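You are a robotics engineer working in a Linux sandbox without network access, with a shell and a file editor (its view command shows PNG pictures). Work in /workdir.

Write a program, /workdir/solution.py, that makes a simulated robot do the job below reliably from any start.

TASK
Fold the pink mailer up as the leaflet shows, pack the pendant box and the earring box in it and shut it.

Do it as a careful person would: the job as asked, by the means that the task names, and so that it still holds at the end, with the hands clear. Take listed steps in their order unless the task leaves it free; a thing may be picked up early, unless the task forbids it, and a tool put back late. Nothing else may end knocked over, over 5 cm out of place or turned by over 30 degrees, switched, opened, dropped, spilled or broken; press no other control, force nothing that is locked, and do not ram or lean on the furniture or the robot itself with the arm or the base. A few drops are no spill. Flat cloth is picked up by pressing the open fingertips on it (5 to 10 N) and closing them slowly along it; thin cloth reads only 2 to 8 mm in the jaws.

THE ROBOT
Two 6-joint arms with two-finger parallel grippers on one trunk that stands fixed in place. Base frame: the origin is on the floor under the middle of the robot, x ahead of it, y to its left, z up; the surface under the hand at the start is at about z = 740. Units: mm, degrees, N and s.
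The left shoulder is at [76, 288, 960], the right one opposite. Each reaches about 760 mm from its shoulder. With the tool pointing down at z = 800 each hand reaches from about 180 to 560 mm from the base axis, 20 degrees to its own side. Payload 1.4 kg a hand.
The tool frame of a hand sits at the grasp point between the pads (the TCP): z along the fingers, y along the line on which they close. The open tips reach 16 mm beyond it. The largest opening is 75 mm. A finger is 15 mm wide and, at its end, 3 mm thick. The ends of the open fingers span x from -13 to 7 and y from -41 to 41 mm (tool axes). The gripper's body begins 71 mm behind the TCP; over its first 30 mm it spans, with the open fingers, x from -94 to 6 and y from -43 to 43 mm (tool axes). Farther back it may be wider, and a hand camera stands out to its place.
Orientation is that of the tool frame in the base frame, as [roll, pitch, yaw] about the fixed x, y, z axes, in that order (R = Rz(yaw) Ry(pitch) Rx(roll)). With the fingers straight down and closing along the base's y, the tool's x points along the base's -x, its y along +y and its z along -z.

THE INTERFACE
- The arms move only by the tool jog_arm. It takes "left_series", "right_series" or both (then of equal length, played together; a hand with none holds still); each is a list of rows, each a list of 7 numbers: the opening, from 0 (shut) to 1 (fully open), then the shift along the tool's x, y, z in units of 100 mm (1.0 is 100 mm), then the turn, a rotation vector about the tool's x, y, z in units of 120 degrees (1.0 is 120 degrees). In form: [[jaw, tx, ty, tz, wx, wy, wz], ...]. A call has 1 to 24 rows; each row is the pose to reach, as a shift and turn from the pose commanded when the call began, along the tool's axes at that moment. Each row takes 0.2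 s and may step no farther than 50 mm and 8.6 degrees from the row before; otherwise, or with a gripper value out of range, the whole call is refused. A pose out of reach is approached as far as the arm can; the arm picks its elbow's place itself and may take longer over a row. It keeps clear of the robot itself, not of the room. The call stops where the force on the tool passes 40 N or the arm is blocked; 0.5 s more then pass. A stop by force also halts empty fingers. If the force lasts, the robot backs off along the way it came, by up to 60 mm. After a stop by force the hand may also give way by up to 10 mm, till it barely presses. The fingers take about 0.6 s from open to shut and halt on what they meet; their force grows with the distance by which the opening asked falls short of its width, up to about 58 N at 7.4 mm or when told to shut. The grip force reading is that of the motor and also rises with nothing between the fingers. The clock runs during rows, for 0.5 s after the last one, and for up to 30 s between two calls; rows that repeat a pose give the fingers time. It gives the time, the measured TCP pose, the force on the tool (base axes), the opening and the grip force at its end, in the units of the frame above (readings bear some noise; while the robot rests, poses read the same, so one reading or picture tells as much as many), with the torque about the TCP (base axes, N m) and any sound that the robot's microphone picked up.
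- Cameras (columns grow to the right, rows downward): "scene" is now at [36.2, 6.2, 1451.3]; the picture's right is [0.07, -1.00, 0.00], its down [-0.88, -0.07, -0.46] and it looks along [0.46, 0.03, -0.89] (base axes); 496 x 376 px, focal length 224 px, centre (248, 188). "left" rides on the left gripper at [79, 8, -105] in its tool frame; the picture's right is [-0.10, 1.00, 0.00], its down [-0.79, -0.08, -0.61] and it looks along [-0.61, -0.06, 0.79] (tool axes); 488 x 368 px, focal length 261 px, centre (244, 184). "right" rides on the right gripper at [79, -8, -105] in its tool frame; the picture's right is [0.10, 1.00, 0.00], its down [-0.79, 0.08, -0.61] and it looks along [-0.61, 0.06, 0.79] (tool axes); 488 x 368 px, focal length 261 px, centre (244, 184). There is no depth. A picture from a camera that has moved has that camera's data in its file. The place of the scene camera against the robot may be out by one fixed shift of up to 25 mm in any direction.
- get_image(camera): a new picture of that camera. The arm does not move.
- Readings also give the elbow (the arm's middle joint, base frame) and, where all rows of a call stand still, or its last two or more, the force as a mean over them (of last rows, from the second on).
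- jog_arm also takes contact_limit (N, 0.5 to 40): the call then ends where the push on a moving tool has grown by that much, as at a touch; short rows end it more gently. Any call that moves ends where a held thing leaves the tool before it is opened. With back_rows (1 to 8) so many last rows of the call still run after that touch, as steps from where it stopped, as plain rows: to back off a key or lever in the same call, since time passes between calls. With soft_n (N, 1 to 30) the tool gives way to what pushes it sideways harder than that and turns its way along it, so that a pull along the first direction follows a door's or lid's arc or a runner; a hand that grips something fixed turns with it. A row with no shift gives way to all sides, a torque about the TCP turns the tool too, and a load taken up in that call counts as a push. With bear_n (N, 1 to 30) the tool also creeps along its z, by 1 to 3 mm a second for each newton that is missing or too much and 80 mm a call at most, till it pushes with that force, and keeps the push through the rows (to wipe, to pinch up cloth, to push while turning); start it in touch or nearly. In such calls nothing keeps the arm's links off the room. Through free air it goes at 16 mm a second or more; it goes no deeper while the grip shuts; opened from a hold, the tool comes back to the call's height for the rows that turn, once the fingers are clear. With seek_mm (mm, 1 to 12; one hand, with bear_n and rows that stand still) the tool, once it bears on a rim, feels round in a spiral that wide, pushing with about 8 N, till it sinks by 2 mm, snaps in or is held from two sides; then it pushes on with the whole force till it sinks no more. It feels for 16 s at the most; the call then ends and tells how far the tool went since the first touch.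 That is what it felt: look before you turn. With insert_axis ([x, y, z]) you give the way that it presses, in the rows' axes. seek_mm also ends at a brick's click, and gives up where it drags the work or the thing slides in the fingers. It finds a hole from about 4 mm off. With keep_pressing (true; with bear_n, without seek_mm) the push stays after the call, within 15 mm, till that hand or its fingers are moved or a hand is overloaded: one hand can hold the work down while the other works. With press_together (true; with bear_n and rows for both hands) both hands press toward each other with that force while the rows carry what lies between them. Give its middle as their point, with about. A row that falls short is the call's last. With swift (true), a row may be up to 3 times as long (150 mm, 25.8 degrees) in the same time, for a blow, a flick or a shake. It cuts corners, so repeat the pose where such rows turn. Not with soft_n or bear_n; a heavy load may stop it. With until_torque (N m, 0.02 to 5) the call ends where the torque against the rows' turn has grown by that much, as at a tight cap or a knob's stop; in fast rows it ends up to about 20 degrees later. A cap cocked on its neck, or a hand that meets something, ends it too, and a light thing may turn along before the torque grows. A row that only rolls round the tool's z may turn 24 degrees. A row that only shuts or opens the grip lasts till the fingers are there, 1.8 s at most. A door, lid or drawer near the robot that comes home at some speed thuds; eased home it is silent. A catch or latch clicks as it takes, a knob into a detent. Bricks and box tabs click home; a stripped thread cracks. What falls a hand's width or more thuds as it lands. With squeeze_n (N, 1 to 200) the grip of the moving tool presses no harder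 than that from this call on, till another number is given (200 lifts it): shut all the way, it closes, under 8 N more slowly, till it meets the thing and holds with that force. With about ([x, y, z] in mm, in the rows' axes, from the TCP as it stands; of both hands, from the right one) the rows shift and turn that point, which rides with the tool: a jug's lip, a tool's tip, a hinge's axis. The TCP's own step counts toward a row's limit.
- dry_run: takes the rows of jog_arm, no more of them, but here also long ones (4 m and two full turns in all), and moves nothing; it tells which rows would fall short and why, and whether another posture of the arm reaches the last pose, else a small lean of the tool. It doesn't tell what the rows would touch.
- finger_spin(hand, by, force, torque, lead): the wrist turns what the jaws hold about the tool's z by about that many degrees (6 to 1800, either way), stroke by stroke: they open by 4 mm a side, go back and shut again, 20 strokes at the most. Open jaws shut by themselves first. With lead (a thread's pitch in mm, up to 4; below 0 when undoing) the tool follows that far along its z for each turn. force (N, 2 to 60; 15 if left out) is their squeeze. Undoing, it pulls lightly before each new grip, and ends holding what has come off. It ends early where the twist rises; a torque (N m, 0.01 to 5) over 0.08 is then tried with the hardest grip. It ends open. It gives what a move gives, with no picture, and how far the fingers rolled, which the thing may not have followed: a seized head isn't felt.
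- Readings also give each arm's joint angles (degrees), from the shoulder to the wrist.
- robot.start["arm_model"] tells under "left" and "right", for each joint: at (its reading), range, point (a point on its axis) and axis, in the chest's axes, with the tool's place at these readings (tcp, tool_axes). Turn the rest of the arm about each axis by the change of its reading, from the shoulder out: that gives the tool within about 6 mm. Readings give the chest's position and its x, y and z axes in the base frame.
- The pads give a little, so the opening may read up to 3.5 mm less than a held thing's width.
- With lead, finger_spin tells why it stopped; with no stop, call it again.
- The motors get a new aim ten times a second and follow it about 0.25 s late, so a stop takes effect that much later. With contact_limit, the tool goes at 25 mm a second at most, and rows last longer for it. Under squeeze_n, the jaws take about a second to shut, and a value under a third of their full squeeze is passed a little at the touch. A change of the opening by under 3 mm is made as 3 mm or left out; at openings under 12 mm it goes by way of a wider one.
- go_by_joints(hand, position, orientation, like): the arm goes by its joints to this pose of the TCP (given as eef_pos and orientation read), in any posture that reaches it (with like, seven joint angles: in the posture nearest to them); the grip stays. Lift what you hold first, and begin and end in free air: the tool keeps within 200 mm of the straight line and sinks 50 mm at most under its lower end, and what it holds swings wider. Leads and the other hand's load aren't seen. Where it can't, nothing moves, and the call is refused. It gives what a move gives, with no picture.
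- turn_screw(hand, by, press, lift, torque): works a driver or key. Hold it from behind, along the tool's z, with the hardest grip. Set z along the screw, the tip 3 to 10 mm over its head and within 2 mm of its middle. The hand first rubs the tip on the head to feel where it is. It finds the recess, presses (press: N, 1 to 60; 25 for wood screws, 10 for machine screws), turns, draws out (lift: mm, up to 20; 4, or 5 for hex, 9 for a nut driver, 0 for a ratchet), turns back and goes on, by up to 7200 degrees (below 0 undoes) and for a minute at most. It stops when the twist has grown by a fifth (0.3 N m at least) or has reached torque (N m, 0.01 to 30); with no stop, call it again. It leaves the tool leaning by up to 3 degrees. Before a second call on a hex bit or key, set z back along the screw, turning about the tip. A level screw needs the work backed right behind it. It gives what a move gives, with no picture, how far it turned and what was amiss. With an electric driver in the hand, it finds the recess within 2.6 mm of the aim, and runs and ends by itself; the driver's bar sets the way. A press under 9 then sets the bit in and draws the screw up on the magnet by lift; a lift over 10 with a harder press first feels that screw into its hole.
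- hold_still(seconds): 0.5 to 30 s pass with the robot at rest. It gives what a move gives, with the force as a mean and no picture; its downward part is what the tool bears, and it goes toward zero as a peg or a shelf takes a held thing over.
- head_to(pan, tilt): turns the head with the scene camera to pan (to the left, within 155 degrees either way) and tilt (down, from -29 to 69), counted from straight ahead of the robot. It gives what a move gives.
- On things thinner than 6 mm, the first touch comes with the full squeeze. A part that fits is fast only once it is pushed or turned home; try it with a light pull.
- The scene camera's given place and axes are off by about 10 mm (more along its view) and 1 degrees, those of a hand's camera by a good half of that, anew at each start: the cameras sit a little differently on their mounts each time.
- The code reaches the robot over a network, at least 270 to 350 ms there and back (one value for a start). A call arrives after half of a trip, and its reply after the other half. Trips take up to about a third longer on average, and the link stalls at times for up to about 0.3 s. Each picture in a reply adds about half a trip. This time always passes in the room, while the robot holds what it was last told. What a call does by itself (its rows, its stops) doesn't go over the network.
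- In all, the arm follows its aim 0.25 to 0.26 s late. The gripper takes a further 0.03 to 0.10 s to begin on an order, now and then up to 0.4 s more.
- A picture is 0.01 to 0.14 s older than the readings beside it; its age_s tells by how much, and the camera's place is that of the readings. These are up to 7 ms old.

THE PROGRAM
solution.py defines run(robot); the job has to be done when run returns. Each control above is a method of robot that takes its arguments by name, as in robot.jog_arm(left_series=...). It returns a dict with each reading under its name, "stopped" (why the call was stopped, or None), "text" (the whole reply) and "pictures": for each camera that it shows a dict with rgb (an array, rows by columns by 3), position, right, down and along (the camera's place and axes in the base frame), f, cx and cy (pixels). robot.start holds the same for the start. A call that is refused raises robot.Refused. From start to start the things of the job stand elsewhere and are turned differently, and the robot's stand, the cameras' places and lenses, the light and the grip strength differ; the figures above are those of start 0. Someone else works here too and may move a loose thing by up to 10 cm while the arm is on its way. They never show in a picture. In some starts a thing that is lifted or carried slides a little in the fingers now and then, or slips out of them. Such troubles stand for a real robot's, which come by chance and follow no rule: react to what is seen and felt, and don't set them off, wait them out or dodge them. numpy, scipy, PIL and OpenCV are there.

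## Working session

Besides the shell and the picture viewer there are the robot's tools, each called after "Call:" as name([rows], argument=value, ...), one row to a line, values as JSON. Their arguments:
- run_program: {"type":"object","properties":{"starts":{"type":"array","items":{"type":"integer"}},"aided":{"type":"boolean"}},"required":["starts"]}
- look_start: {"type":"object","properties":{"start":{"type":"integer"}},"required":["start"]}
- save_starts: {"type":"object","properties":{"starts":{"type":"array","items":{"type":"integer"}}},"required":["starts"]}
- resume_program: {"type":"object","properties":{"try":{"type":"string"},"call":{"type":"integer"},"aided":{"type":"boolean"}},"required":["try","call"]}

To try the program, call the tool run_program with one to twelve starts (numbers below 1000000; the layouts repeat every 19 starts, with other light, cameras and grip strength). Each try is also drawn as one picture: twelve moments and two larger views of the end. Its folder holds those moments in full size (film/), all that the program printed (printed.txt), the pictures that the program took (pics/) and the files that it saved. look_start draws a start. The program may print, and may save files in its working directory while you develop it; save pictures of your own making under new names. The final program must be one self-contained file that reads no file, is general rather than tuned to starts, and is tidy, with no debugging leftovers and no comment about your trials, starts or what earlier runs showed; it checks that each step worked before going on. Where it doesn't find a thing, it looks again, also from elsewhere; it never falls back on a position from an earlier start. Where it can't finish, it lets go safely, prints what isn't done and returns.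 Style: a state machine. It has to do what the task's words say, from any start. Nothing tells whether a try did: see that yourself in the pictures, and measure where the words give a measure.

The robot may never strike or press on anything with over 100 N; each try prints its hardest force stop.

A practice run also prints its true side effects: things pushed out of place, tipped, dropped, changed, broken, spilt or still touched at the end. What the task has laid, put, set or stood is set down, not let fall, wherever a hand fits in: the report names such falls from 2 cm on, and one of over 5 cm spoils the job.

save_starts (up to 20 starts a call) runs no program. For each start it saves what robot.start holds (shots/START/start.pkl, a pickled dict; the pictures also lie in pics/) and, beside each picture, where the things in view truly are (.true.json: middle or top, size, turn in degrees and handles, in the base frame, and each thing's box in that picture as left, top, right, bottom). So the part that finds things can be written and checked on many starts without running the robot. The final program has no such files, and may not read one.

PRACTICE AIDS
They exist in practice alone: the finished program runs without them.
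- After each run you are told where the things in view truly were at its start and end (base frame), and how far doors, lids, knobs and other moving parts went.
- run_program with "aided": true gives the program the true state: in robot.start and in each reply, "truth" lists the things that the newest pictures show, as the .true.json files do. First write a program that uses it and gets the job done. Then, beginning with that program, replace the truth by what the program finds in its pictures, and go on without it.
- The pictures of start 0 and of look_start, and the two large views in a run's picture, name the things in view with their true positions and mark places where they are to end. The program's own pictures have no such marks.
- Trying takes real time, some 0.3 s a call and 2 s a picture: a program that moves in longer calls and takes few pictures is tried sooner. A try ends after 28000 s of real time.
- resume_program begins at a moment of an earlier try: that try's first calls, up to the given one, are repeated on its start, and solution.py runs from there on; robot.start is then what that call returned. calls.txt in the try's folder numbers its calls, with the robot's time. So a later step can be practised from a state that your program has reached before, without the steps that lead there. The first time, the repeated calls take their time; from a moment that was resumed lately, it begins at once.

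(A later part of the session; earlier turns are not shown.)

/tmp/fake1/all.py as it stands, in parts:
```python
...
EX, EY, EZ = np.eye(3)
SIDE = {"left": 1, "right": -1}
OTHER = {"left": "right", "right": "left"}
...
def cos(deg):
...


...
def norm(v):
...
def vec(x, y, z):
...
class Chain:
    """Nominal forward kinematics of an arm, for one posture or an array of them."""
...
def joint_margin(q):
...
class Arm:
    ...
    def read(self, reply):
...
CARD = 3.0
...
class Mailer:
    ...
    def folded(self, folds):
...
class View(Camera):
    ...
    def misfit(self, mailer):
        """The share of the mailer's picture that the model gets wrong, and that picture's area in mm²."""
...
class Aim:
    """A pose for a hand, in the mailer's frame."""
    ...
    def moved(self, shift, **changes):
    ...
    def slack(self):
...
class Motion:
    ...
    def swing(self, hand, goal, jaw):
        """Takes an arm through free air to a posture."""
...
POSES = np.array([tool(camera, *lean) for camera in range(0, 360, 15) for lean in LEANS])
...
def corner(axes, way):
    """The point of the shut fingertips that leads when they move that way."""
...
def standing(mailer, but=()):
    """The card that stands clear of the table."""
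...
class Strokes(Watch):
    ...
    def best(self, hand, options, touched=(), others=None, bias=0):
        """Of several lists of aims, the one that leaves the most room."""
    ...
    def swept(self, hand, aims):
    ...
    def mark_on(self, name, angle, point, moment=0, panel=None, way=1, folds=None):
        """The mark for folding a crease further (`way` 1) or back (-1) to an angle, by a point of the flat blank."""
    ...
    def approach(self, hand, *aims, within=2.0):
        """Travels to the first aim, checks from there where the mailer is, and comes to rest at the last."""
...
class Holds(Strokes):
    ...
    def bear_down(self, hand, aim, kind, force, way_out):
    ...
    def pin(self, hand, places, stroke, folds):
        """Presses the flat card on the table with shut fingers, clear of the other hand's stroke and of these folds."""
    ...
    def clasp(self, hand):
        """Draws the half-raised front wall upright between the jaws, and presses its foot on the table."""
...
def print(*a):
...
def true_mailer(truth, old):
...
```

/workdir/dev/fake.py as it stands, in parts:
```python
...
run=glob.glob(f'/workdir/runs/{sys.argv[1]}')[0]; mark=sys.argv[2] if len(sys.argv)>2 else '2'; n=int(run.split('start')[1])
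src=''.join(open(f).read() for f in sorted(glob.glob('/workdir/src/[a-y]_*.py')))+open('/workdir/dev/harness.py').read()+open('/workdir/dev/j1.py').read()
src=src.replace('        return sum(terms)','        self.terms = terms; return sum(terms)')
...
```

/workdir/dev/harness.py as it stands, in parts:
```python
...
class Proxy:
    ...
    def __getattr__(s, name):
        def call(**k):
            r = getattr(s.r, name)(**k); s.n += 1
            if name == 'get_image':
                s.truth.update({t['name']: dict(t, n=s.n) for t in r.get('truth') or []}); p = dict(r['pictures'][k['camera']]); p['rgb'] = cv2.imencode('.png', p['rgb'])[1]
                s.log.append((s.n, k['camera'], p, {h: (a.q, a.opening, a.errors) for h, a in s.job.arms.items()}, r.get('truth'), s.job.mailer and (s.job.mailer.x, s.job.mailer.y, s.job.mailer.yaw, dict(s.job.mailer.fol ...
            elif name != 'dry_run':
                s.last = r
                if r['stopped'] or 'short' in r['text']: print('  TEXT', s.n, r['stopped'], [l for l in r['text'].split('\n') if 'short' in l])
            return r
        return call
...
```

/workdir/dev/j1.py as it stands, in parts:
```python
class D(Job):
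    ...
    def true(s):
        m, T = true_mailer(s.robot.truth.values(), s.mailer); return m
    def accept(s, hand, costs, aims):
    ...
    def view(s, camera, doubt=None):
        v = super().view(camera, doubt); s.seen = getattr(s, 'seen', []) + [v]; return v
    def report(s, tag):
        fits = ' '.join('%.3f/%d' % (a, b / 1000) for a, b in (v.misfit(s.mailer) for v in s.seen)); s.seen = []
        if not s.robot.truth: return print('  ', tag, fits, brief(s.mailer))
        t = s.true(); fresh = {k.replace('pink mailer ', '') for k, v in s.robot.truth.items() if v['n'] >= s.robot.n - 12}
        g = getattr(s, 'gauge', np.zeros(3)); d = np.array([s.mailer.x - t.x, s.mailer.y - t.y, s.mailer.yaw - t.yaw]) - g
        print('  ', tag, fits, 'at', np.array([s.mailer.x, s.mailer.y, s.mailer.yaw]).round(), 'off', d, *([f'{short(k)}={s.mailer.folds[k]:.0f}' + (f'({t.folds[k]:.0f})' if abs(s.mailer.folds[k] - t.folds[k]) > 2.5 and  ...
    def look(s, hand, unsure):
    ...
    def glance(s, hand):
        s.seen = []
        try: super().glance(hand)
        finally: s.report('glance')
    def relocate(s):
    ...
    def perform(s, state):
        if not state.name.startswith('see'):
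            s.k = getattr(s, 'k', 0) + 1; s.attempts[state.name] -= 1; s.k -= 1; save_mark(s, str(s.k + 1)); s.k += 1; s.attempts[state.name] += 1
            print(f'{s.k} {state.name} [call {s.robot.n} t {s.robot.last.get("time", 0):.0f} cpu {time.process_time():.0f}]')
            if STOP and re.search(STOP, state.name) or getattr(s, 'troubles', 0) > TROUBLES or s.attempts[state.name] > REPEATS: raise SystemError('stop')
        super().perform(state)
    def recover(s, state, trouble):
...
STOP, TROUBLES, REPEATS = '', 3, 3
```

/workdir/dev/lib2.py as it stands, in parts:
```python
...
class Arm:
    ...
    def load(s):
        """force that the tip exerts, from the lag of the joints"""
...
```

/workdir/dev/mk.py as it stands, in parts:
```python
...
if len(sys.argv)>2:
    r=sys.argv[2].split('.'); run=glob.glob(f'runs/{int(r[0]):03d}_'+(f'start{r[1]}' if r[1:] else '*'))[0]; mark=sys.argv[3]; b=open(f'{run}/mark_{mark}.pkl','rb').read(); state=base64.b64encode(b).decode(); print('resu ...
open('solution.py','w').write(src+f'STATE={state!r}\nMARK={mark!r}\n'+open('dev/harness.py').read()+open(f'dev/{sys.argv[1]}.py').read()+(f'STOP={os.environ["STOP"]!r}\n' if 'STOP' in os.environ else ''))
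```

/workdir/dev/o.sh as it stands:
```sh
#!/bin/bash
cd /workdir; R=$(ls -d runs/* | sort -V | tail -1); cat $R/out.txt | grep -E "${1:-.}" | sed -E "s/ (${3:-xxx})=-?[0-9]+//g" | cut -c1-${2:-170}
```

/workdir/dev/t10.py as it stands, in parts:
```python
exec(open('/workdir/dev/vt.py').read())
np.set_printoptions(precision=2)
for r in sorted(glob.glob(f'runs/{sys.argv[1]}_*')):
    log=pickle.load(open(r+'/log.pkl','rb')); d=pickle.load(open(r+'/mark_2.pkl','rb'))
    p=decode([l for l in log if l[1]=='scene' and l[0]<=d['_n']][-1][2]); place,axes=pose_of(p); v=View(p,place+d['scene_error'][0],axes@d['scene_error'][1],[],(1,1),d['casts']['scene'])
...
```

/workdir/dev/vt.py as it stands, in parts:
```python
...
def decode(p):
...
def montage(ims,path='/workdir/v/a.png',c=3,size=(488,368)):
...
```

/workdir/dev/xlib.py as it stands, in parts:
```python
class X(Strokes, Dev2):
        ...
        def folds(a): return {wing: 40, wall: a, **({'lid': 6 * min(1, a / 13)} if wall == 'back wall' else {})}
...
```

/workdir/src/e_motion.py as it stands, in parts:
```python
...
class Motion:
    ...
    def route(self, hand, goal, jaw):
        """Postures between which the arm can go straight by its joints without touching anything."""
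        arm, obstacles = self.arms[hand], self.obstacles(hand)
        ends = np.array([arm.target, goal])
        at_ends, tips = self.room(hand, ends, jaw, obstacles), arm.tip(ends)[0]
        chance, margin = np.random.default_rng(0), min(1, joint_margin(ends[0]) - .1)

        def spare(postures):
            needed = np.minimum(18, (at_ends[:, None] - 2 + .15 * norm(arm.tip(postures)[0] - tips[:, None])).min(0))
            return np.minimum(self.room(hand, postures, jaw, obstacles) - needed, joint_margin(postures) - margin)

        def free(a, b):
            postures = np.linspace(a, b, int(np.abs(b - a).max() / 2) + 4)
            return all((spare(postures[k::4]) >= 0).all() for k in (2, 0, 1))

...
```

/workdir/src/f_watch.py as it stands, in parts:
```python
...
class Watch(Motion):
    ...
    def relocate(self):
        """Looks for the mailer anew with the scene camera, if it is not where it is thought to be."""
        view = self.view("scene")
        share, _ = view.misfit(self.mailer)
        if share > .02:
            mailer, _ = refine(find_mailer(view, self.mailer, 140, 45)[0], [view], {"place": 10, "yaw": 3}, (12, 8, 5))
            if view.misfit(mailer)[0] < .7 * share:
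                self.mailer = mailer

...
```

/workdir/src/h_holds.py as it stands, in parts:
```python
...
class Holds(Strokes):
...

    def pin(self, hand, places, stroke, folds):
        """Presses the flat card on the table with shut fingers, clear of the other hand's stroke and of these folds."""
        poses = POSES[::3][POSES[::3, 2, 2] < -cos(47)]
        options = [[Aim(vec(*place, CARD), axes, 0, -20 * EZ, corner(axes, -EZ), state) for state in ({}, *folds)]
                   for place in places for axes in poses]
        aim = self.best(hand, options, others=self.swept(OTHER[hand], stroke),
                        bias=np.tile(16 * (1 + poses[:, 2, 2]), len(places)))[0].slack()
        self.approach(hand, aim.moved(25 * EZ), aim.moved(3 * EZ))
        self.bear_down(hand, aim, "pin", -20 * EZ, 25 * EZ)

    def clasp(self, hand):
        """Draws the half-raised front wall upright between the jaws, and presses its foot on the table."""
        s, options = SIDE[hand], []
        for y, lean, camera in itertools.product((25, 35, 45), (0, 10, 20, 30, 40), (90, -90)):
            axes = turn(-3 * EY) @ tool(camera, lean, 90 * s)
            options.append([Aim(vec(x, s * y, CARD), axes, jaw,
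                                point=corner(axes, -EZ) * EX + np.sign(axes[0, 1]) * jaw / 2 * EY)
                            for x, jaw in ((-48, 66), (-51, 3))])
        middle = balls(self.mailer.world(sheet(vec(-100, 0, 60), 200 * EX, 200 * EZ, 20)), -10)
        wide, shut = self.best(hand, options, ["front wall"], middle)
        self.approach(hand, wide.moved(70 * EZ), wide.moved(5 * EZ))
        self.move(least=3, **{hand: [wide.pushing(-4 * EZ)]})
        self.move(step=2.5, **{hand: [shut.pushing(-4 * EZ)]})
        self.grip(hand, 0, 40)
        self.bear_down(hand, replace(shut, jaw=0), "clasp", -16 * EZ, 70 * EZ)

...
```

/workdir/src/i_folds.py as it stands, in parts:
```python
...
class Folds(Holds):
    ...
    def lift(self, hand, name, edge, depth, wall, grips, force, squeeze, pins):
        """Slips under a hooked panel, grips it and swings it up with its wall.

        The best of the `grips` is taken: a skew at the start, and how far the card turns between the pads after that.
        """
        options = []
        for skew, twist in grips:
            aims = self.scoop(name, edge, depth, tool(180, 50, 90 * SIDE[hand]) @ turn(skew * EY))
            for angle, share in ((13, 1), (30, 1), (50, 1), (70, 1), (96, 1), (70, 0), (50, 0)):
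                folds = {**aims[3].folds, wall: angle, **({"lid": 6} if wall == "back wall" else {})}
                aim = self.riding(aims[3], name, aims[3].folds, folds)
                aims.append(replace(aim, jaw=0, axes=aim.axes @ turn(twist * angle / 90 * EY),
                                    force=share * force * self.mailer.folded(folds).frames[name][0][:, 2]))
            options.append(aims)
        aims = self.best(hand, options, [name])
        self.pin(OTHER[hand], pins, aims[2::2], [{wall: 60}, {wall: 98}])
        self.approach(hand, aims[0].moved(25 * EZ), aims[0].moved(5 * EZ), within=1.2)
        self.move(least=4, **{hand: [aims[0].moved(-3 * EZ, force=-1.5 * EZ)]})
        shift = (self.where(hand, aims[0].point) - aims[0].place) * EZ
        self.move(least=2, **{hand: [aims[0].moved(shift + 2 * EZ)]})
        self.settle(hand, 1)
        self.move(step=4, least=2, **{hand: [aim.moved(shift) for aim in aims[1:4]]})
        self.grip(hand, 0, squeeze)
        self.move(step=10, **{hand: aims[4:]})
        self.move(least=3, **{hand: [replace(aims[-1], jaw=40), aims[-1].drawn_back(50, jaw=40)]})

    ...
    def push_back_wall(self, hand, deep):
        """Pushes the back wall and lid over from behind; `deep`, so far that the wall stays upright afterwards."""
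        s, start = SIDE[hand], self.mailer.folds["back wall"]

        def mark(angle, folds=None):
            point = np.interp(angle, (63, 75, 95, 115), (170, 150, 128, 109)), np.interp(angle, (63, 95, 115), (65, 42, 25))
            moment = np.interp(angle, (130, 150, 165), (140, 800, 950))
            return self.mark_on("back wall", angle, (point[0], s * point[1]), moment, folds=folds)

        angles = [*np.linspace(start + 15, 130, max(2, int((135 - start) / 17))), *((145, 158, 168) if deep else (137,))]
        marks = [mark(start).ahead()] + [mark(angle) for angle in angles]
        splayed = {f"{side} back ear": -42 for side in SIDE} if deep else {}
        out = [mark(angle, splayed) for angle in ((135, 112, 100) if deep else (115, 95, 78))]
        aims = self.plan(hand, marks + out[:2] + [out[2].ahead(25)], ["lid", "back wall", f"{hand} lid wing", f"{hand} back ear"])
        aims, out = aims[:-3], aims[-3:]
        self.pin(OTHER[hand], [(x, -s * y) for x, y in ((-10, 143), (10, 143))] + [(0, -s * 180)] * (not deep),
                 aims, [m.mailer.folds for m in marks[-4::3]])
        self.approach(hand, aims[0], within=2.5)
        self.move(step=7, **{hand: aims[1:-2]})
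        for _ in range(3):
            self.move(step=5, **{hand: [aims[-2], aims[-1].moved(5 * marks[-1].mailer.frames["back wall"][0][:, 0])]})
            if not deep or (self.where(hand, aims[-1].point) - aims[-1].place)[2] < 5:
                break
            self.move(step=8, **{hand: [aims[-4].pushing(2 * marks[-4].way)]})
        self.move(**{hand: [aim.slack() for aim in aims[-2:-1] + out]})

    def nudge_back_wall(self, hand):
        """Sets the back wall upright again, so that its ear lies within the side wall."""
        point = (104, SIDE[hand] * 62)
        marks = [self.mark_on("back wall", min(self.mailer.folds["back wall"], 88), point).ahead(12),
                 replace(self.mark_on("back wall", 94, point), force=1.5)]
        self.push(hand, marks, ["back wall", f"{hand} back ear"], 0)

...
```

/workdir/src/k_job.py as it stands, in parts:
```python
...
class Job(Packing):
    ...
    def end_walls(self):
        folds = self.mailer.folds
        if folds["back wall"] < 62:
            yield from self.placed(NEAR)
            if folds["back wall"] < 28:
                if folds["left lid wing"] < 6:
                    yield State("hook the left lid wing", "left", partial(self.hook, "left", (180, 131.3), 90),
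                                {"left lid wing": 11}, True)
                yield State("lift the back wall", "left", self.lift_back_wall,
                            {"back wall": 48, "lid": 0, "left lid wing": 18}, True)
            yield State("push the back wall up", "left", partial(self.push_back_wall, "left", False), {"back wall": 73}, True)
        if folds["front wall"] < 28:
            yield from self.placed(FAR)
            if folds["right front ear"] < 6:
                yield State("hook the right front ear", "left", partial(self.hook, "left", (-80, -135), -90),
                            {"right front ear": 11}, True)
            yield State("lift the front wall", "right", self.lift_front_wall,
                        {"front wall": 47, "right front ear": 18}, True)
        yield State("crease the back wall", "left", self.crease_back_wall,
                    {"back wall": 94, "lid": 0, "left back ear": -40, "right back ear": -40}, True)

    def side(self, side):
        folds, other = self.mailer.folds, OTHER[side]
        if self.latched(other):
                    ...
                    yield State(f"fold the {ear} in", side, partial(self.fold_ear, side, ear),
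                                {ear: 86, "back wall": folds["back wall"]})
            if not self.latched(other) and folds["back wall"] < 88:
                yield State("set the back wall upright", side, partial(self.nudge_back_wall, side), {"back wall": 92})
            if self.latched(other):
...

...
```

```bash
cd /workdir; dev/o.sh; sed -n '/^25 /,$p' /tmp/f1.txt | sed 's/ lean.*//; s/\[call.*//' | tr '\n' ' '
```

```text
2 move the mailer to work on the back wall [call 79 t 240 cpu 0]
plan l cost [1] lean 15 to 132 cam 180
plan r cost [1] lean 11 to -90 cam 180
glance 0.003/58 at [410. -25. -15.] off [0.3 0.8 0. ]
look 0.003/61 at [323. 188. -2.] off [-9.9 42.2 3.9]
3 hook the left lid wing [call 90 t 272 cpu 1]
plan l cost [1 4] lean 28 to -90 cam 180
glance 0.000/36 at [322. 189. -2.] off [-5.6 29. -5.1]
grip l 72.1
look 0.001/73 at [324. 189. -2.] off [-3.4 29.2 -4.6] lw=13
4 lift the back wall [call 101 t 297 cpu 2]
plan l cost [0 0 0 0 0 0 0 0 0 0 0] lean 59 to 116 cam 180
plan r cost [11 11 12] lean 12 to -40 cam -76
glance 0.009/43 at [322. 191. -2.] off [1.8 0.7 0.1]
glance 0.000/14 at [323. 190. -2.] off [2.5 -0.3 -0.4]
grip l 2.7
look 0.001/30 0.026/31 at [323. 186. -2.] off [0.5 -3.9 -0.4] bw=37 lw=21
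5 push the back wall up [call 125 t 345 cpu 5]
plan l cost [17 5 7 5 1 0 0 1 2 1] lean 36 to 60 cam -156
plan r cost [2 2 2] lean 12 to -40 cam 150
glance 0.006/55 at [322. 190. -2.] off [-0.6 -0.5 -0.2]
glance 0.006/64 at [321. 189. -2.] off [1.4 -1.2 -0.6]
look at [321. 189. -2.] off [1.4 -1.2 -0.6] bw=73(37) lw=21
!! ['inspect', 'look', 'look', 'swing', 'lead']
Could not see how the mailer stands: the left hand cannot reach its aim.
relocate 0.038/101 at [321. 189. -2.] off [6.3 -0.2 -1.6]
look 0.015/72 0.014/70 at [317. 185. -0.] off [1.6 -3.9 0.6] bw=66 lw=22
6 move the mailer to work on the front wall [call 149 t 413 cpu 17]
plan l cost [4] lean 11 to 90 cam 180
plan r cost [5] lean 11 to -90 cam 180
glance 0.000/69 at [316. 189. -1.] off [2.5 -0. -0.6]
look 0.005/77 0.005/78 at [371. 187. 1.] off [18.2 -4. 6.7] bw=61 lw=21
7 move the mailer to work on the back wall [call 164 t 450 cpu 18]
plan l cost [8] lean 11 to 90 cam 180
plan r cost [7] lean 11 to -90 cam 180
glance 0.000/71 at [370. 190. 0.] off [1.9 0.7 -0.6]
look 0.006/105 0.006/103 at [312. 186. 1.] off [-9.2 -1.5 -6.2] bw=58 lw=21
8 push the back wall up [call 176 t 477 cpu 20]
plan l cost [5 6 2 3 0 0 1 2 0] lean 46 to 60 cam -160
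plan r cost [1 3 1] lean 12 to -0 cam 119
glance 0.008/30 at [310. 189. 1.] off [0.5 0.9 -0.1]
glance 0.005/62 at [310. 187. 1.] off [1.1 -1.5 -0.7]
look 0.786/68 0.608/76 0.850/40 at [307. 172. 3.] off [ 4.7 -15.3 0. ] bw=48(120) L=0 lw=21
!! ['inspect', 'look', 'look']
Could not see how the mailer stands: the mailer does not look as expected.
relocate 0.227/56 at [160. 181. -48.] off [-142.7 -6.3 -50.6]
look 0.205/50 0.201/50 0.202/50 at [160. 181. -48.] off [-141.8 -6. -51.1] bw=46(122) L=0(4) lw=21
!! ['inspect', 'look', 'look']
Could not see how the mailer stands: the mailer does not look as expected.
relocate 0.215/52 at [160. 181. -48.] off [-141.8 -6. -51.1]
look 0.207/51 0.205/50 0.203/50 at [160. 181. -48.] off [-141.7 -6. -51.1] bw=46(122) L=0(4) lw=21
!! ['inspect', 'look', 'look']
Could not see how the mailer stands: the mailer does not look as expected.
relocate 0.216/52 at [160. 181. -48.] off [-141.7 -6. -51.1]
look 0.202/50 0.200/49 0.204/50 at [160. 181. -48.] off [-141.7 -6. -51.1] bw=46(122) L=0(4) lw=21
!! ['inspect', 'look', 'look']
Could not see how the mailer stands: the mailer does not look as expected.
relocate 0.215/52 at [160. 181. -48.] off [-141.7 -6. -51.1]
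look 0.200/50 0.201/50 0.201/50 at [160. 181. -48.] off [-141.7 -6. -51.1] bw=46(122) L=0(4) lw=21
!! ['inspect', 'look', 'look']
Could not see how the mailer stands: the mailer does not look as expected.
relocate 0.215/52 at [160. 181. -48.] off [-141.7 -6. -51.1]
Gave up trying to see how the mailer stands; the pendant box is not packed, the earring box is not packed, the mailer is not shut.
END cpu 38 wall 182 calls 230
25 pack the pendant box  26 pack the earring box  plan r cost [0 5 18] 27 put the earring box in  28 pack the earring box  29 hold the left wall  plan l cost [2] 30 fold the tuck flap  plan r cost [0 0 0 0 0 0 0 0 2 14 33 0 0] 31 fold the right lid wing  plan r cost [0 0 0 0 0 0 0 1 17 24] 32 hold the right rim  plan r cost [3] 33 fold the left lid wing  plan l cost [0 0 0 0 0 0 1 4 4 8] 34 lower the lid  plan l cost [1 0 0 0 0] 35 tuck the flap in  plan l cost [0 0 0 0 0 0 1] 36 press the lid shut  plan l cost [0 0 0 0 0] 37 let go  38 stand clear  The mailer is folded, packed and shut. end calls 409 t 895 cpu 61 
```

```bash
cd /workdir; cat > dev/pics.py <<'E'
"""pics.py run from to [max]: logged pictures with the model's edges"""
exec(open('/workdir/dev/vt.py').read())
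r=sys.argv[1].split('.'); run=glob.glob(f'/workdir/runs/{int(r[0]):03d}_'+(f'start{r[1]}' if r[1:] else '*'))[0]
log=[l for l in pickle.load(open(run+'/log.pkl','rb')) if int(sys.argv[2])<=l[0]<=int(sys.argv[3])][:int(sys.argv[4]) if sys.argv[4:] else 6]
ims=[]
for n,cam,p,arms,truth,m in log:
    im=np.ascontiguousarray(decode(p)['rgb'][...,::-1]); im=np.uint8(np.clip(im*1.25,0,255)); cv2.putText(im,f'{n} {cam}',(5,16),0,.55,(0,255,255),1); ims.append(im)
montage(ims,c=min(3,len(ims)),size=(440,332))
E
python3 dev/pics.py 79 184 200
```

```text
(no output)
```

View /workdir/v/a.png

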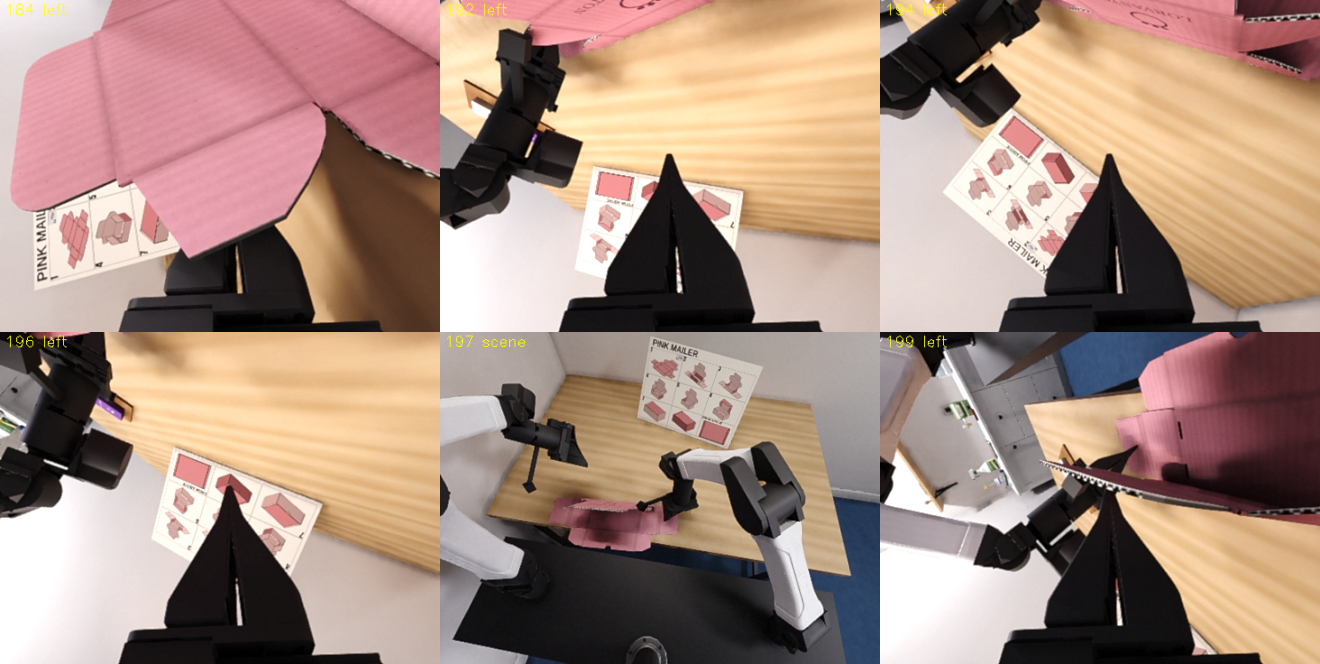

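```bash
cd /workdir; cat > dev/ed.py <<'E'
"""helper for edits"""
def sub(f,*pairs):
    import glob
    f=glob.glob(f'/workdir/src/{f}*.py')[0] if len(f)==1 else '/workdir/'+f; s=open(f).read()
    for a,b in zip(pairs[::2],pairs[1::2]):
        assert s.count(a)==1,(s.count(a),a); s=s.replace(a,b)
    open(f,'w').write(s)
def between(f,start,end,new):
    import glob
    f=glob.glob(f'/workdir/src/{f}*.py')[0] if len(f)==1 else '/workdir/'+f; s=open(f).read()
    a=s.index(start); b=s.index(end,a+1) if end else len(s); open(f,'w').write(s[:a]+new+s[b:])
E
python3 - <<'E'
exec(open('/workdir/dev/ed.py').read())
sub('e','for k in (2, 0, 1))','for k in (2, 0, 1, 3))')
between('h','    def pin(self','    def clasp(','''    def pin(self, hand, places, stroke, wall, most):
        """Presses the flat card on the table with shut fingers, clear of the other hand's stroke and the wall's swing."""
        poses = POSES[::2][POSES[::2, 2, 2] < -cos(47)]
        options = [[Aim(vec(*place, CARD), axes, 0, -20 * EZ, corner(axes, -EZ))] for place in places for axes in poses]
        card = [standing(self.mailer.folded({wall: angle}))[::2] for angle in np.arange(most, self.mailer.folds[wall], -9)]
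        others = np.r_[self.swept(OTHER[hand], stroke), np.concatenate(card) - [0, 0, 0, 20]]
        aim = self.best(hand, options, others=others, bias=np.tile(16 * (1 + poses[:, 2, 2]), len(places)))[0].slack()
        self.approach(hand, aim.moved(25 * EZ), aim.moved(3 * EZ))
        self.bear_down(hand, aim, "pin", -20 * EZ, 25 * EZ)

''')
sub('i','aims[2::2], [{wall: 60}, {wall: 98}])','aims[2::2], wall, 100)','aims, [m.mailer.folds for m in marks[-4::3]])','aims, "back wall", angles[-1] + 3)','else (137,))]','else (140,))]')
sub('k','if folds["back wall"] < 62:','if folds["back wall"] < 52:','{"back wall": 73}','{"back wall": 70}','{"back wall": 48, "lid": 0,','{"back wall": 42, "lid": 0,')
sub('f','''            if view.misfit(mailer)[0] < .7 * share:''','''            if view.misfit(mailer)[0] < min(.7 * share, .04):''')
sub('dev/j1.py',"m, T = true_mailer(s.robot.truth.values(), s.mailer); return m","""m, T = true_mailer(s.robot.truth.values(), s.mailer); last = max(t['n'] for t in s.robot.truth.values())
        p = true_mailer([t for t in s.robot.truth.values() if t['n'] >= min(last, getattr(s, 'since', 0))], m)[0]; return p""",
"s.seen = getattr(s, 'seen', []) + [v]; return v","s.since = s.since if getattr(s, 'seen', 0) else s.robot.n; s.seen = getattr(s, 'seen', []) + [v]; return v",
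"if v['n'] >= s.robot.n - 12}","if v['n'] >= s.since}","or getattr(s, 'troubles', 0) > TROUBLES or s.attempts[state.name] > REPEATS: raise SystemError('stop')","or s.attempts[state.name] > REPEATS: raise SystemError('stop')\n        if getattr(s, 'troubles', 0) > TROUBLES: raise SystemError('stop')",
"finally: s.report('glance')","finally: s.report('glance')")
sub('dev/j1.py',"""        print('  ', tag, fits, 'at',""","""        if tag == 'glance' and norm(d * [1, 1, 2]) < 3.5 and max(map(float, re.findall(r'(\\S+)/', fits))) < .02: return
        print('  ', tag, fits, 'at',""")
E
python3 dev/mk.py j1 79 5
```

```text
resume 079_start4 call 125
```

Call:
resume_program(try="079_start4", call=125, aided=true)

```text
start 4: the program ran to its end; ended at 803 s after 179 calls; force stops 1, the hardest at 40 N; side effects: mailer is still touched; mailer front is still touched; picture: runs/080_start4/film.png
truly, at the start (base frame, mm): pink mailer middle [424.0, -25.0, 741.0], turned -105.0 degrees; pendant box middle [517.0, -282.0, 757.0], turned -56.0 degrees; pink mailer inside top [428.0, -26.0, 743.0], turned -105.0 degrees; earring box middle [430.0, -341.0, 757.0], turned -56.0 degrees; pink mailer left inner wall middle [472.0, 158.0, 741.0], turned to 0.0 degrees (shut 90.0, open 0.0); pink mailer left front ear middle [370.0, 101.0, 741.0], turned to -0.0 degrees (shut 90.0, open 0.0); pink mailer left wall top middle [463.0, 125.0, 741.0], turned to 0.0 degrees (shut 90.0, open 0.0); pink mailer left outer wall middle [454.0, 91.0, 741.0], turned to -0.0 degrees (shut 90.0, open 0.0); order board middle [476.0, -310.0, 744.0], turned -56.0 degrees; pink mailer right inner wall middle [376.0, -208.0, 741.0], turned to 0.0 degrees (shut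 90.0, open 0.0); pink mailer right wall top middle [384.0, -175.0, 741.0], turned to 0.0 degrees (shut 90.0, open 0.0); pink mailer front wall middle [341.0, -3.0, 741.0], turned to 0.0 degrees (shut 90.0, open 0.0)
truly, at the end (base frame, mm): pink mailer middle [385.0, 192.0, 741.0], turned -89.0 degrees; pendant box middle [517.0, -282.0, 757.0], turned -56.0 degrees; pink mailer inside top [389.0, 192.0, 743.0], turned -89.0 degrees; earring box middle [430.0, -341.0, 757.0], turned -56.0 degrees; pink mailer left front ear middle [330.0, 300.0, 772.0], turned to 0.3 degrees (shut 90.0, open 0.0); pink mailer front wall middle [331.0, 191.0, 773.0], turned to 88.6 degrees (shut 90.0, open 0.0); pink mailer left outer wall middle [384.0, 312.0, 742.0], turned to 0.5 degrees (shut 90.0, open 0.0); pink mailer left wall top middle [384.0, 347.0, 742.0], turned to 0.1 degrees (shut 90.0, open 0.0); pink mailer tuck flap middle [445.0, 193.0, 937.0], turned to -0.4 degrees (shut 90.0, open 0.0); pink mailer back wall middle [440.0, 193.0, 773.0], turned to 88.6 degrees (shut 90.0, open 0.0); pink mailer left back ear middle [446.0, 300.0, 771.0], turned to -16.3 degrees (shut 90.0, open 0.0); pink mailer right lid wing middle [444.0, 92.0, 857.0], turned to -0.5 degrees (shut 90.0, open 0.0); pink mailer right front ear middle [355.0, 104.0, 772.0], turned to 84.5 degrees (shut 90.0, open 0.0); pink mailer left inner wall middle [383.0, 381.0, 743.0], turned to 0.1 degrees (shut 90.0, open 0.0); pink mailer left lid wing middle [434.0, 291.0, 857.0], turned to 18.7 degrees (shut 90.0, open 0.0); pink mailer lid middle [443.0, 193.0, 857.0], turned to -0.3 degrees (shut 90.0, open 0.0)
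truly, parts that move: pink mailer left inner wall turns from 90 (shut) to 0 (open) degrees: 0 at the start, 0 to 0.1 on the way, 0.1 at the end; pink mailer left front ear turns from 90 (shut) to 0 (open) degrees: -0 at the start, -0 to 0.4 on the way, 0.3 at the end; pink mailer left wall top turns from 90 (shut) to 0 (open) degrees: 0 at the start, 0 to 0.2 on the way, 0.1 at the end; pink mailer left outer wall turns from 90 (shut) to 0 (open) degrees: -0 at the start, -0 to 0.9 on the way, 0.5 at the end; pink mailer right inner wall turns from 90 (shut) to 0 (open) degrees: 0 at the start, 0 to 0.7 on the way, 0.1 at the end; pink mailer right wall top turns from 90 (shut) to 0 (open) degrees: 0 at the start, -0.6 to 0.9 on the way, 0.6 at the end; pink mailer front wall turns from 90 (shut) to 0 (open) degrees: 0 at the start, 0 to 89 on the way, 88.6 at the end; pink mailer right outer wall turns from 90 (shut) to 0 (open) degrees: 0.1 at the start, -0.5 to 1.2 on the way, 0 at the end
```

```bash
cd /workdir; dev/o.sh
```

```text
5 push the back wall up [call 125 t 346 cpu 0]
plan l cost [17 5 7 5 1 0 0 1 2 1] lean 36 to 60 cam -156
plan r cost [4] lean 24 to -60 cam -178
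look 0.014/69 0.012/70 at [310. 187. 2.] off [2.5 -2. 0.1] bw=69 lw=21
6 move the mailer to work on the front wall [call 146 t 409 cpu 12]
plan l cost [10] lean 11 to 90 cam 180
plan r cost [4] lean 11 to -90 cam 180
look 0.018/109 0.016/108 at [372. 188. 1.] off [3.9 -1.9 -0.1] bw=64 lw=21
7 hook the right front ear [call 161 t 446 cpu 13]
plan l cost [0 1] lean 29 to 69 cam 175
grip l 71.7
look 0.000/80 at [371. 191. -0.] off [1. -1.3 -0. ] bw=63 lw=21 rfe=16
8 lift the front wall [call 174 t 474 cpu 14]
plan r cost [7 7 8 9 9 6 6 6 10 6 6] lean 51 to -78 cam 172
plan l cost [3] lean 12 to 20 cam -90
grip r 2.4
look 0.010/50 at [370. 194. -1.] off [0. 0.6 -0.1] fw=45 bw=60 lw=21 rfe=22
9 crease the back wall [call 193 t 523 cpu 19]
plan l cost [6 7 3 4 0 0 0 0 0 2 3] lean 24 to 40 cam 121
plan r cost [15] lean 36 to -60 cam 156
glance 0.022/74 at [371. 192. -1.] off [1.1 -1. -0.9]
look 0.011/88 at [374. 194. -1.] off [4.3 0.9 -0.1] fw=45 bw=89 lbe=-16 lw=20 rfe=22 rbe=-18
10 clasp the front wall [call 219 t 603 cpu 29]
plan l cost [10 11] lean 40 to 94 cam 87
TEXT 229 stopped in row 12 (left hand): the held thing left the tool; the commanded pose is now the measured one []
grip l 2.4
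look 0.000/71 0.000/70 at [367. 195. -0.] off [-0.2 4. -0.5] fw=89 bw=83 lbe=-18 lw=20 rfe=22 rbe=-18
11 fold the right back ear in [call 236 t 641 cpu 30]
plan r cost [1 0 0 0 0 0 3 2 4 4 7] lean 46 to -140 cam 144
glance 0.000/57 at [367. 195. 0.] off [-0.1 3.8 0. ]
look 0.000/93 at [374. 197. 4.] off [1.6 1.2 -0. ] fw=90 bw=75 lbe=-17 lw=20 rfe=22 rbe=68
12 fold the right back ear in [call 247 t 674 cpu 34]
plan r cost [0 0 0 0 2 5] lean 36 to -160 cam 176
look 0.001/102 at [375. 196. 3.] off [2.5 0.4 -0.1] fw=90 bw=71 lbe=-17 lw=20 rfe=23 rbe=92(86)
13 fold the right front ear in [call 255 t 694 cpu 36]
plan r cost [0 0 0 0 0 0 0 0 4] lean 46 to -80 cam -73
look 0.000/101 at [372. 197. 3.] off [-0.2 1.9 0.2] fw=90 bw=71 lbe=-17 lw=20 rfe=88(84) rbe=94(86)
14 set the back wall upright [call 264 t 724 cpu 41]
plan r cost [6 5] lean 64 to -80 cam 178
glance 0.001/61 at [375. 197. 3.] off [2.8 2.8 0.1]
TEXT 276 stopped in row 11 (right hand): the force on the tool passed its limit at 40 N (the readings are from after the stop); the commanded pose is now the measured one
look at [375. 197. 3.] off [2.8 2.8 0.1] fw=90 bw=92(72) lbe=-17 lw=20 rfe=88(84) rbe=94(86)
!! ['inspect', 'look', 'look', 'swing', 'jog']
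Could not see how the mailer stands: an arm stopped: stopped in row 11 (right hand): the force on the tool passed its limit at 40 N (the readings are from after the stop)
relocate 0.054/57 at [375. 197. 3.] off [2.5 4.5 0.9]
look 0.000/51 0.000/49 at [375. 196. 1.] off [3.3 2.1 -0.5] fw=90 bw=87 lbe=-15 lw=20 rfe=88(84) rbe=94
15 set the back wall upright [call 281 t 758 cpu 43]
plan r cost [1 5] lean 64 to -80 cam 178
glance 0.000/62 at [374. 197. 1.] off [2. 3.6 -0.3]
look 0.000/50 0.000/49 at [374. 195. 0.] off [3.6 2.3 -0.4] fw=90 bw=88 lbe=-15 lw=20 rfe=88(84) rbe=94
16 set the back wall upright [call 293 t 781 cpu 44]
plan r cost [0 5] lean 64 to -80 cam 178
glance 0.000/61 at [373. 196. 1.] off [2. 3.1 -0.3]
look 0.000/50 0.000/49 at [373. 194. 0.] off [3.5 2.1 -0.5] fw=90 bw=88 lbe=-15 lw=20 rfe=88(84) rbe=94
17 set the back wall upright [call 304 t 802 cpu 45]
STOPPED
END cpu 45 wall 258 calls 304
```

```bash
cd /workdir; sed -n 150,153p runs/080_start4/calls.txt | cut -c1-200; grep -n "force" runs/080_start4/calls.txt | cut -c1-250; ls runs/080_start4 runs/080_start4/film | tr '\n' ' '; cat >> dev/harness.py <<'E'
E
python3 - <<'E'
exec(open('/workdir/dev/ed.py').read())
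sub('dev/harness.py',"print('  TEXT', s.n, r['stopped'], [l for l in r['text'].split('\\n') if 'short' in l])","""
                    print('  TEXT', s.n, (r['stopped'] or '')[:70], [l[:150] for l in r['text'].split('\\n') if 'short' in l])
                    if 'left the tool' not in r['text']:
                        for h in SIDE:
                            if h + '_series' in k: print('   ', h, 'q', np.round(r[h + '_joint angles']), 'from', s.job.arms[h].q.round(), 'to', s.job.arms[h].command.round(), 'at', r[h + '_eef_pos'], 'F', r[h + '_ft_force'], 'rows', len(k[h + '_series']))""".replace('\n','\n',1))
E
grep -n "TEXT" -B1 dev/harness.py | cut -c1-120
```

```text
150 420.6 s jog_arm
151 424.0 s jog_arm
152 424.4 s get_image
153 426.6 s jog_arm
runs/080_start4: calls.txt film film.png log.pkl mark_10.pkl mark_11.pkl mark_12.pkl mark_13.pkl mark_14.pkl mark_15.pkl mark_16.pkl mark_17.pkl mark_5.pkl mark_6.pkl mark_7.pkl mark_8.pkl mark_9.pkl out.txt pics printed.txt solution.py  runs/080_start4/film: 00_239s.png 01_272s.png 02_305s.png 03_341s.png 04_389s.png 05_437s.png 06_490s.png 07_546s.png 08_607s.png 09_674s.png 10_751s.png 11_803s.png 19-                if r['stopped'] or 'short' in r['text']: 
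20:                    print('  TEXT', s.n, (r['stopped'] or '')[:70], [l[:150] for l in r['text'].split('\n') if 'short
```

```bash
cd /workdir; python3 - <<'E'
exec(open('/workdir/dev/vt.py').read())
for l in pickle.load(open('runs/080_start4/log.pkl','rb')):
    if 262<l[0]<281: print(l[0],l[1],l[3]['right'][0],l[3]['left'][0],Chain('right',l[3]['right'][0]).tcp)
E
sed -n 268,279p runs/080_start4/calls.txt | tr '\n' ';'; python3 dev/pics.py 80 264 280
```

```text
264 right [ 42.4  22.2 100.7   9.1  77.1  96.5] [ -4.6  24.  137.3  19.2  50.  -92.9] [397.4 115.6 973.5]
268 right [30.5 84.3 37.7 23.  30.5 64.8] [ -4.5  24.  137.3  19.2  50.1 -93. ] [475.3 134.1 795.1]
277 scene [18.5 81.3 26.  65.8 26.6 40.8] [ -4.9  23.8 137.2  19.2  48.6 -93.1] [496.3  16.8 858.1]
279 right [48.1 18.9 97.2 14.4 81.1 40.7] [ -4.7  23.8 137.1  19.2  49.2 -93.3] [359.2 114.1 978.6]
268 738.5 s get_image;269 739.8 s jog_arm;270 740.9 s jog_arm;271 741.9 s jog_arm;272 743.0 s jog_arm;273 744.0 s jog_arm;274 745.8 s jog_arm;275 747.3 s jog_arm;276 750.4 s jog_arm;277 750.8 s get_image;278 756.5 s jog_arm;279 756.8 s get_image;
```

View /workdir/v/a.png

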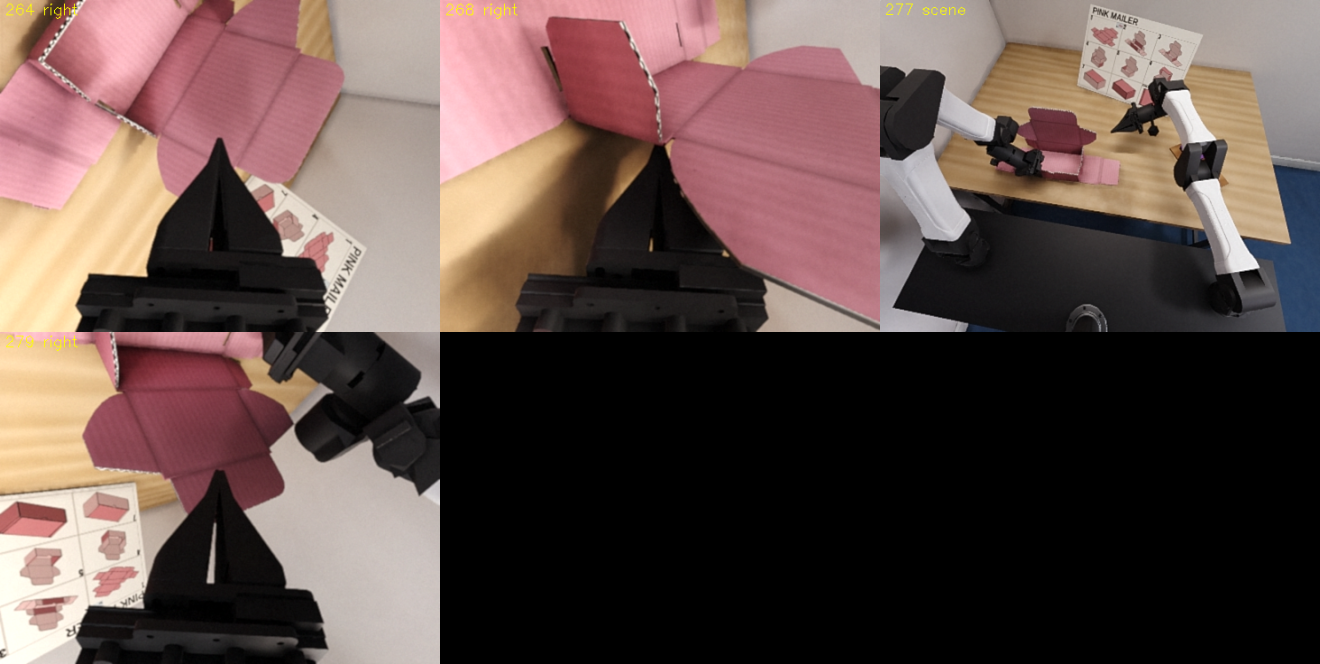

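```bash
cd /workdir; python3 - <<'E'
exec(open('/workdir/dev/ed.py').read())
sub('e','min(1, joint_margin(ends[0]) - .1)','min(14, joint_margin(ends).min() - .1)')
sub('i','self.mark_on("back wall", 94, point), force=1.5)','self.mark_on("back wall", 96, point), force=2.5)')
sub('k','folds["back wall"] < 88:','folds["back wall"] < 84:','{"back wall": 92}','{"back wall": 89}','''{"back wall": 94, "lid": 0, "left back ear": -40, "right back ear": -40}''','''{"back wall": 90, "lid": 0, "left back ear": -28, "right back ear": -28}''',
'''{ear: 86, "back wall": folds["back wall"]})''','''{ear: 84, "back wall": folds["back wall"] - 4 * ("back" in ear)})''')
E
python3 dev/mk.py j1 80 14
```

```text
resume 080_start4 call 264
```

Call:
resume_program(try="080_start4", call=264, aided=true)

```text
start 4: the program ran to its end; ended at 1200 s after 210 calls; force stops 0; side effects: none; picture: runs/081_start4/film.png
truly, at the start (base frame, mm): pink mailer middle [424.0, -25.0, 741.0], turned -105.0 degrees; pendant box middle [517.0, -282.0, 757.0], turned -56.0 degrees; pink mailer inside top [428.0, -26.0, 743.0], turned -105.0 degrees; earring box middle [430.0, -341.0, 757.0], turned -56.0 degrees; pink mailer left inner wall middle [472.0, 158.0, 741.0], turned to 0.0 degrees (shut 90.0, open 0.0); pink mailer left front ear middle [370.0, 101.0, 741.0], turned to -0.0 degrees (shut 90.0, open 0.0); pink mailer left wall top middle [463.0, 125.0, 741.0], turned to 0.0 degrees (shut 90.0, open 0.0); pink mailer left outer wall middle [454.0, 91.0, 741.0], turned to -0.0 degrees (shut 90.0, open 0.0); order board middle [476.0, -310.0, 744.0], turned -56.0 degrees; pink mailer right inner wall middle [376.0, -208.0, 741.0], turned to 0.0 degrees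 (shut 90.0, open 0.0); pink mailer right wall top middle [384.0, -175.0, 741.0], turned to 0.0 degrees (shut 90.0, open 0.0); pink mailer front wall middle [341.0, -3.0, 741.0], turned to 0.0 degrees (shut 90.0, open 0.0)
truly, at the end (base frame, mm): pink mailer middle [434.0, 115.0, 741.0], turned -90.0 degrees; pendant box middle [438.0, 139.0, 752.0], turned -89.0 degrees; pink mailer inside top [438.0, 115.0, 743.0], turned -90.0 degrees; earring box middle [430.0, -341.0, 757.0], turned -56.0 degrees; pink mailer right lid wing middle [491.0, 15.0, 857.0], turned to -0.3 degrees (shut 90.0, open 0.0); pink mailer right wall top middle [434.0, 30.0, 805.0], turned to 82.2 degrees (shut 90.0, open 0.0); pink mailer tuck flap middle [493.0, 115.0, 937.0], turned to -0.3 degrees (shut 90.0, open 0.0); pink mailer lid middle [490.0, 115.0, 857.0], turned to -1.1 degrees (shut 90.0, open 0.0); pink mailer right front ear middle [404.0, 30.0, 772.0], turned to 89.5 degrees (shut 90.0, open 0.0); pink mailer right inner wall middle [434.0, 33.0, 774.0], turned to 97.1 degrees (shut 90.0, open 0.0); pink mailer right outer wall middle [434.0, 26.0, 773.0], turned to 89.6 degrees (shut 90.0, open 0.0); pink mailer right back ear middle [465.0, 30.0, 772.0], turned to 89.5 degrees (shut 90.0, open 0.0); pink mailer front wall middle [379.0, 114.0, 773.0], turned to 89.4 degrees (shut 90.0, open 0.0); pink mailer back wall middle [488.0, 115.0, 773.0], turned to 89.4 degrees (shut 90.0, open 0.0); pink mailer left wall top middle [433.0, 200.0, 805.0], turned to 84.0 degrees (shut 90.0, open 0.0); pink mailer left lid wing middle [491.0, 215.0, 857.0], turned to -3.2 degrees (shut 90.0, open 0.0)
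truly, parts that move: pink mailer left inner wall turns from 90 (shut) to 0 (open) degrees: 0 at the start, 0 to 108.2 on the way, 95.3 at the end; pink mailer left front ear turns from 90 (shut) to 0 (open) degrees: -0 at the start, -0 to 167.2 on the way, 89.5 at the end; pink mailer left wall top turns from 90 (shut) to 0 (open) degrees: 0 at the start, 0 to 99.1 on the way, 84 at the end; pink mailer left outer wall turns from 90 (shut) to 0 (open) degrees: -0 at the start, -0 to 90.4 on the way, 89.6 at the end; pink mailer right inner wall turns from 90 (shut) to 0 (open) degrees: 0 at the start, -0.5 to 111.1 on the way, 97.1 at the end; pink mailer right wall top turns from 90 (shut) to 0 (open) degrees: 0 at the start, -0.6 to 90.1 on the way, 82.2 at the end; pink mailer front wall turns from 90 (shut) to 0 (open) degrees: 0 at the start, 0 to 89.4 on the way, 89.4 at the end; pink mailer right front ear turns from 90 (shut) to 0 (open) degrees: 0.1 at the start, 0.1 to 164.4 on the way, 89.5 at the end
```

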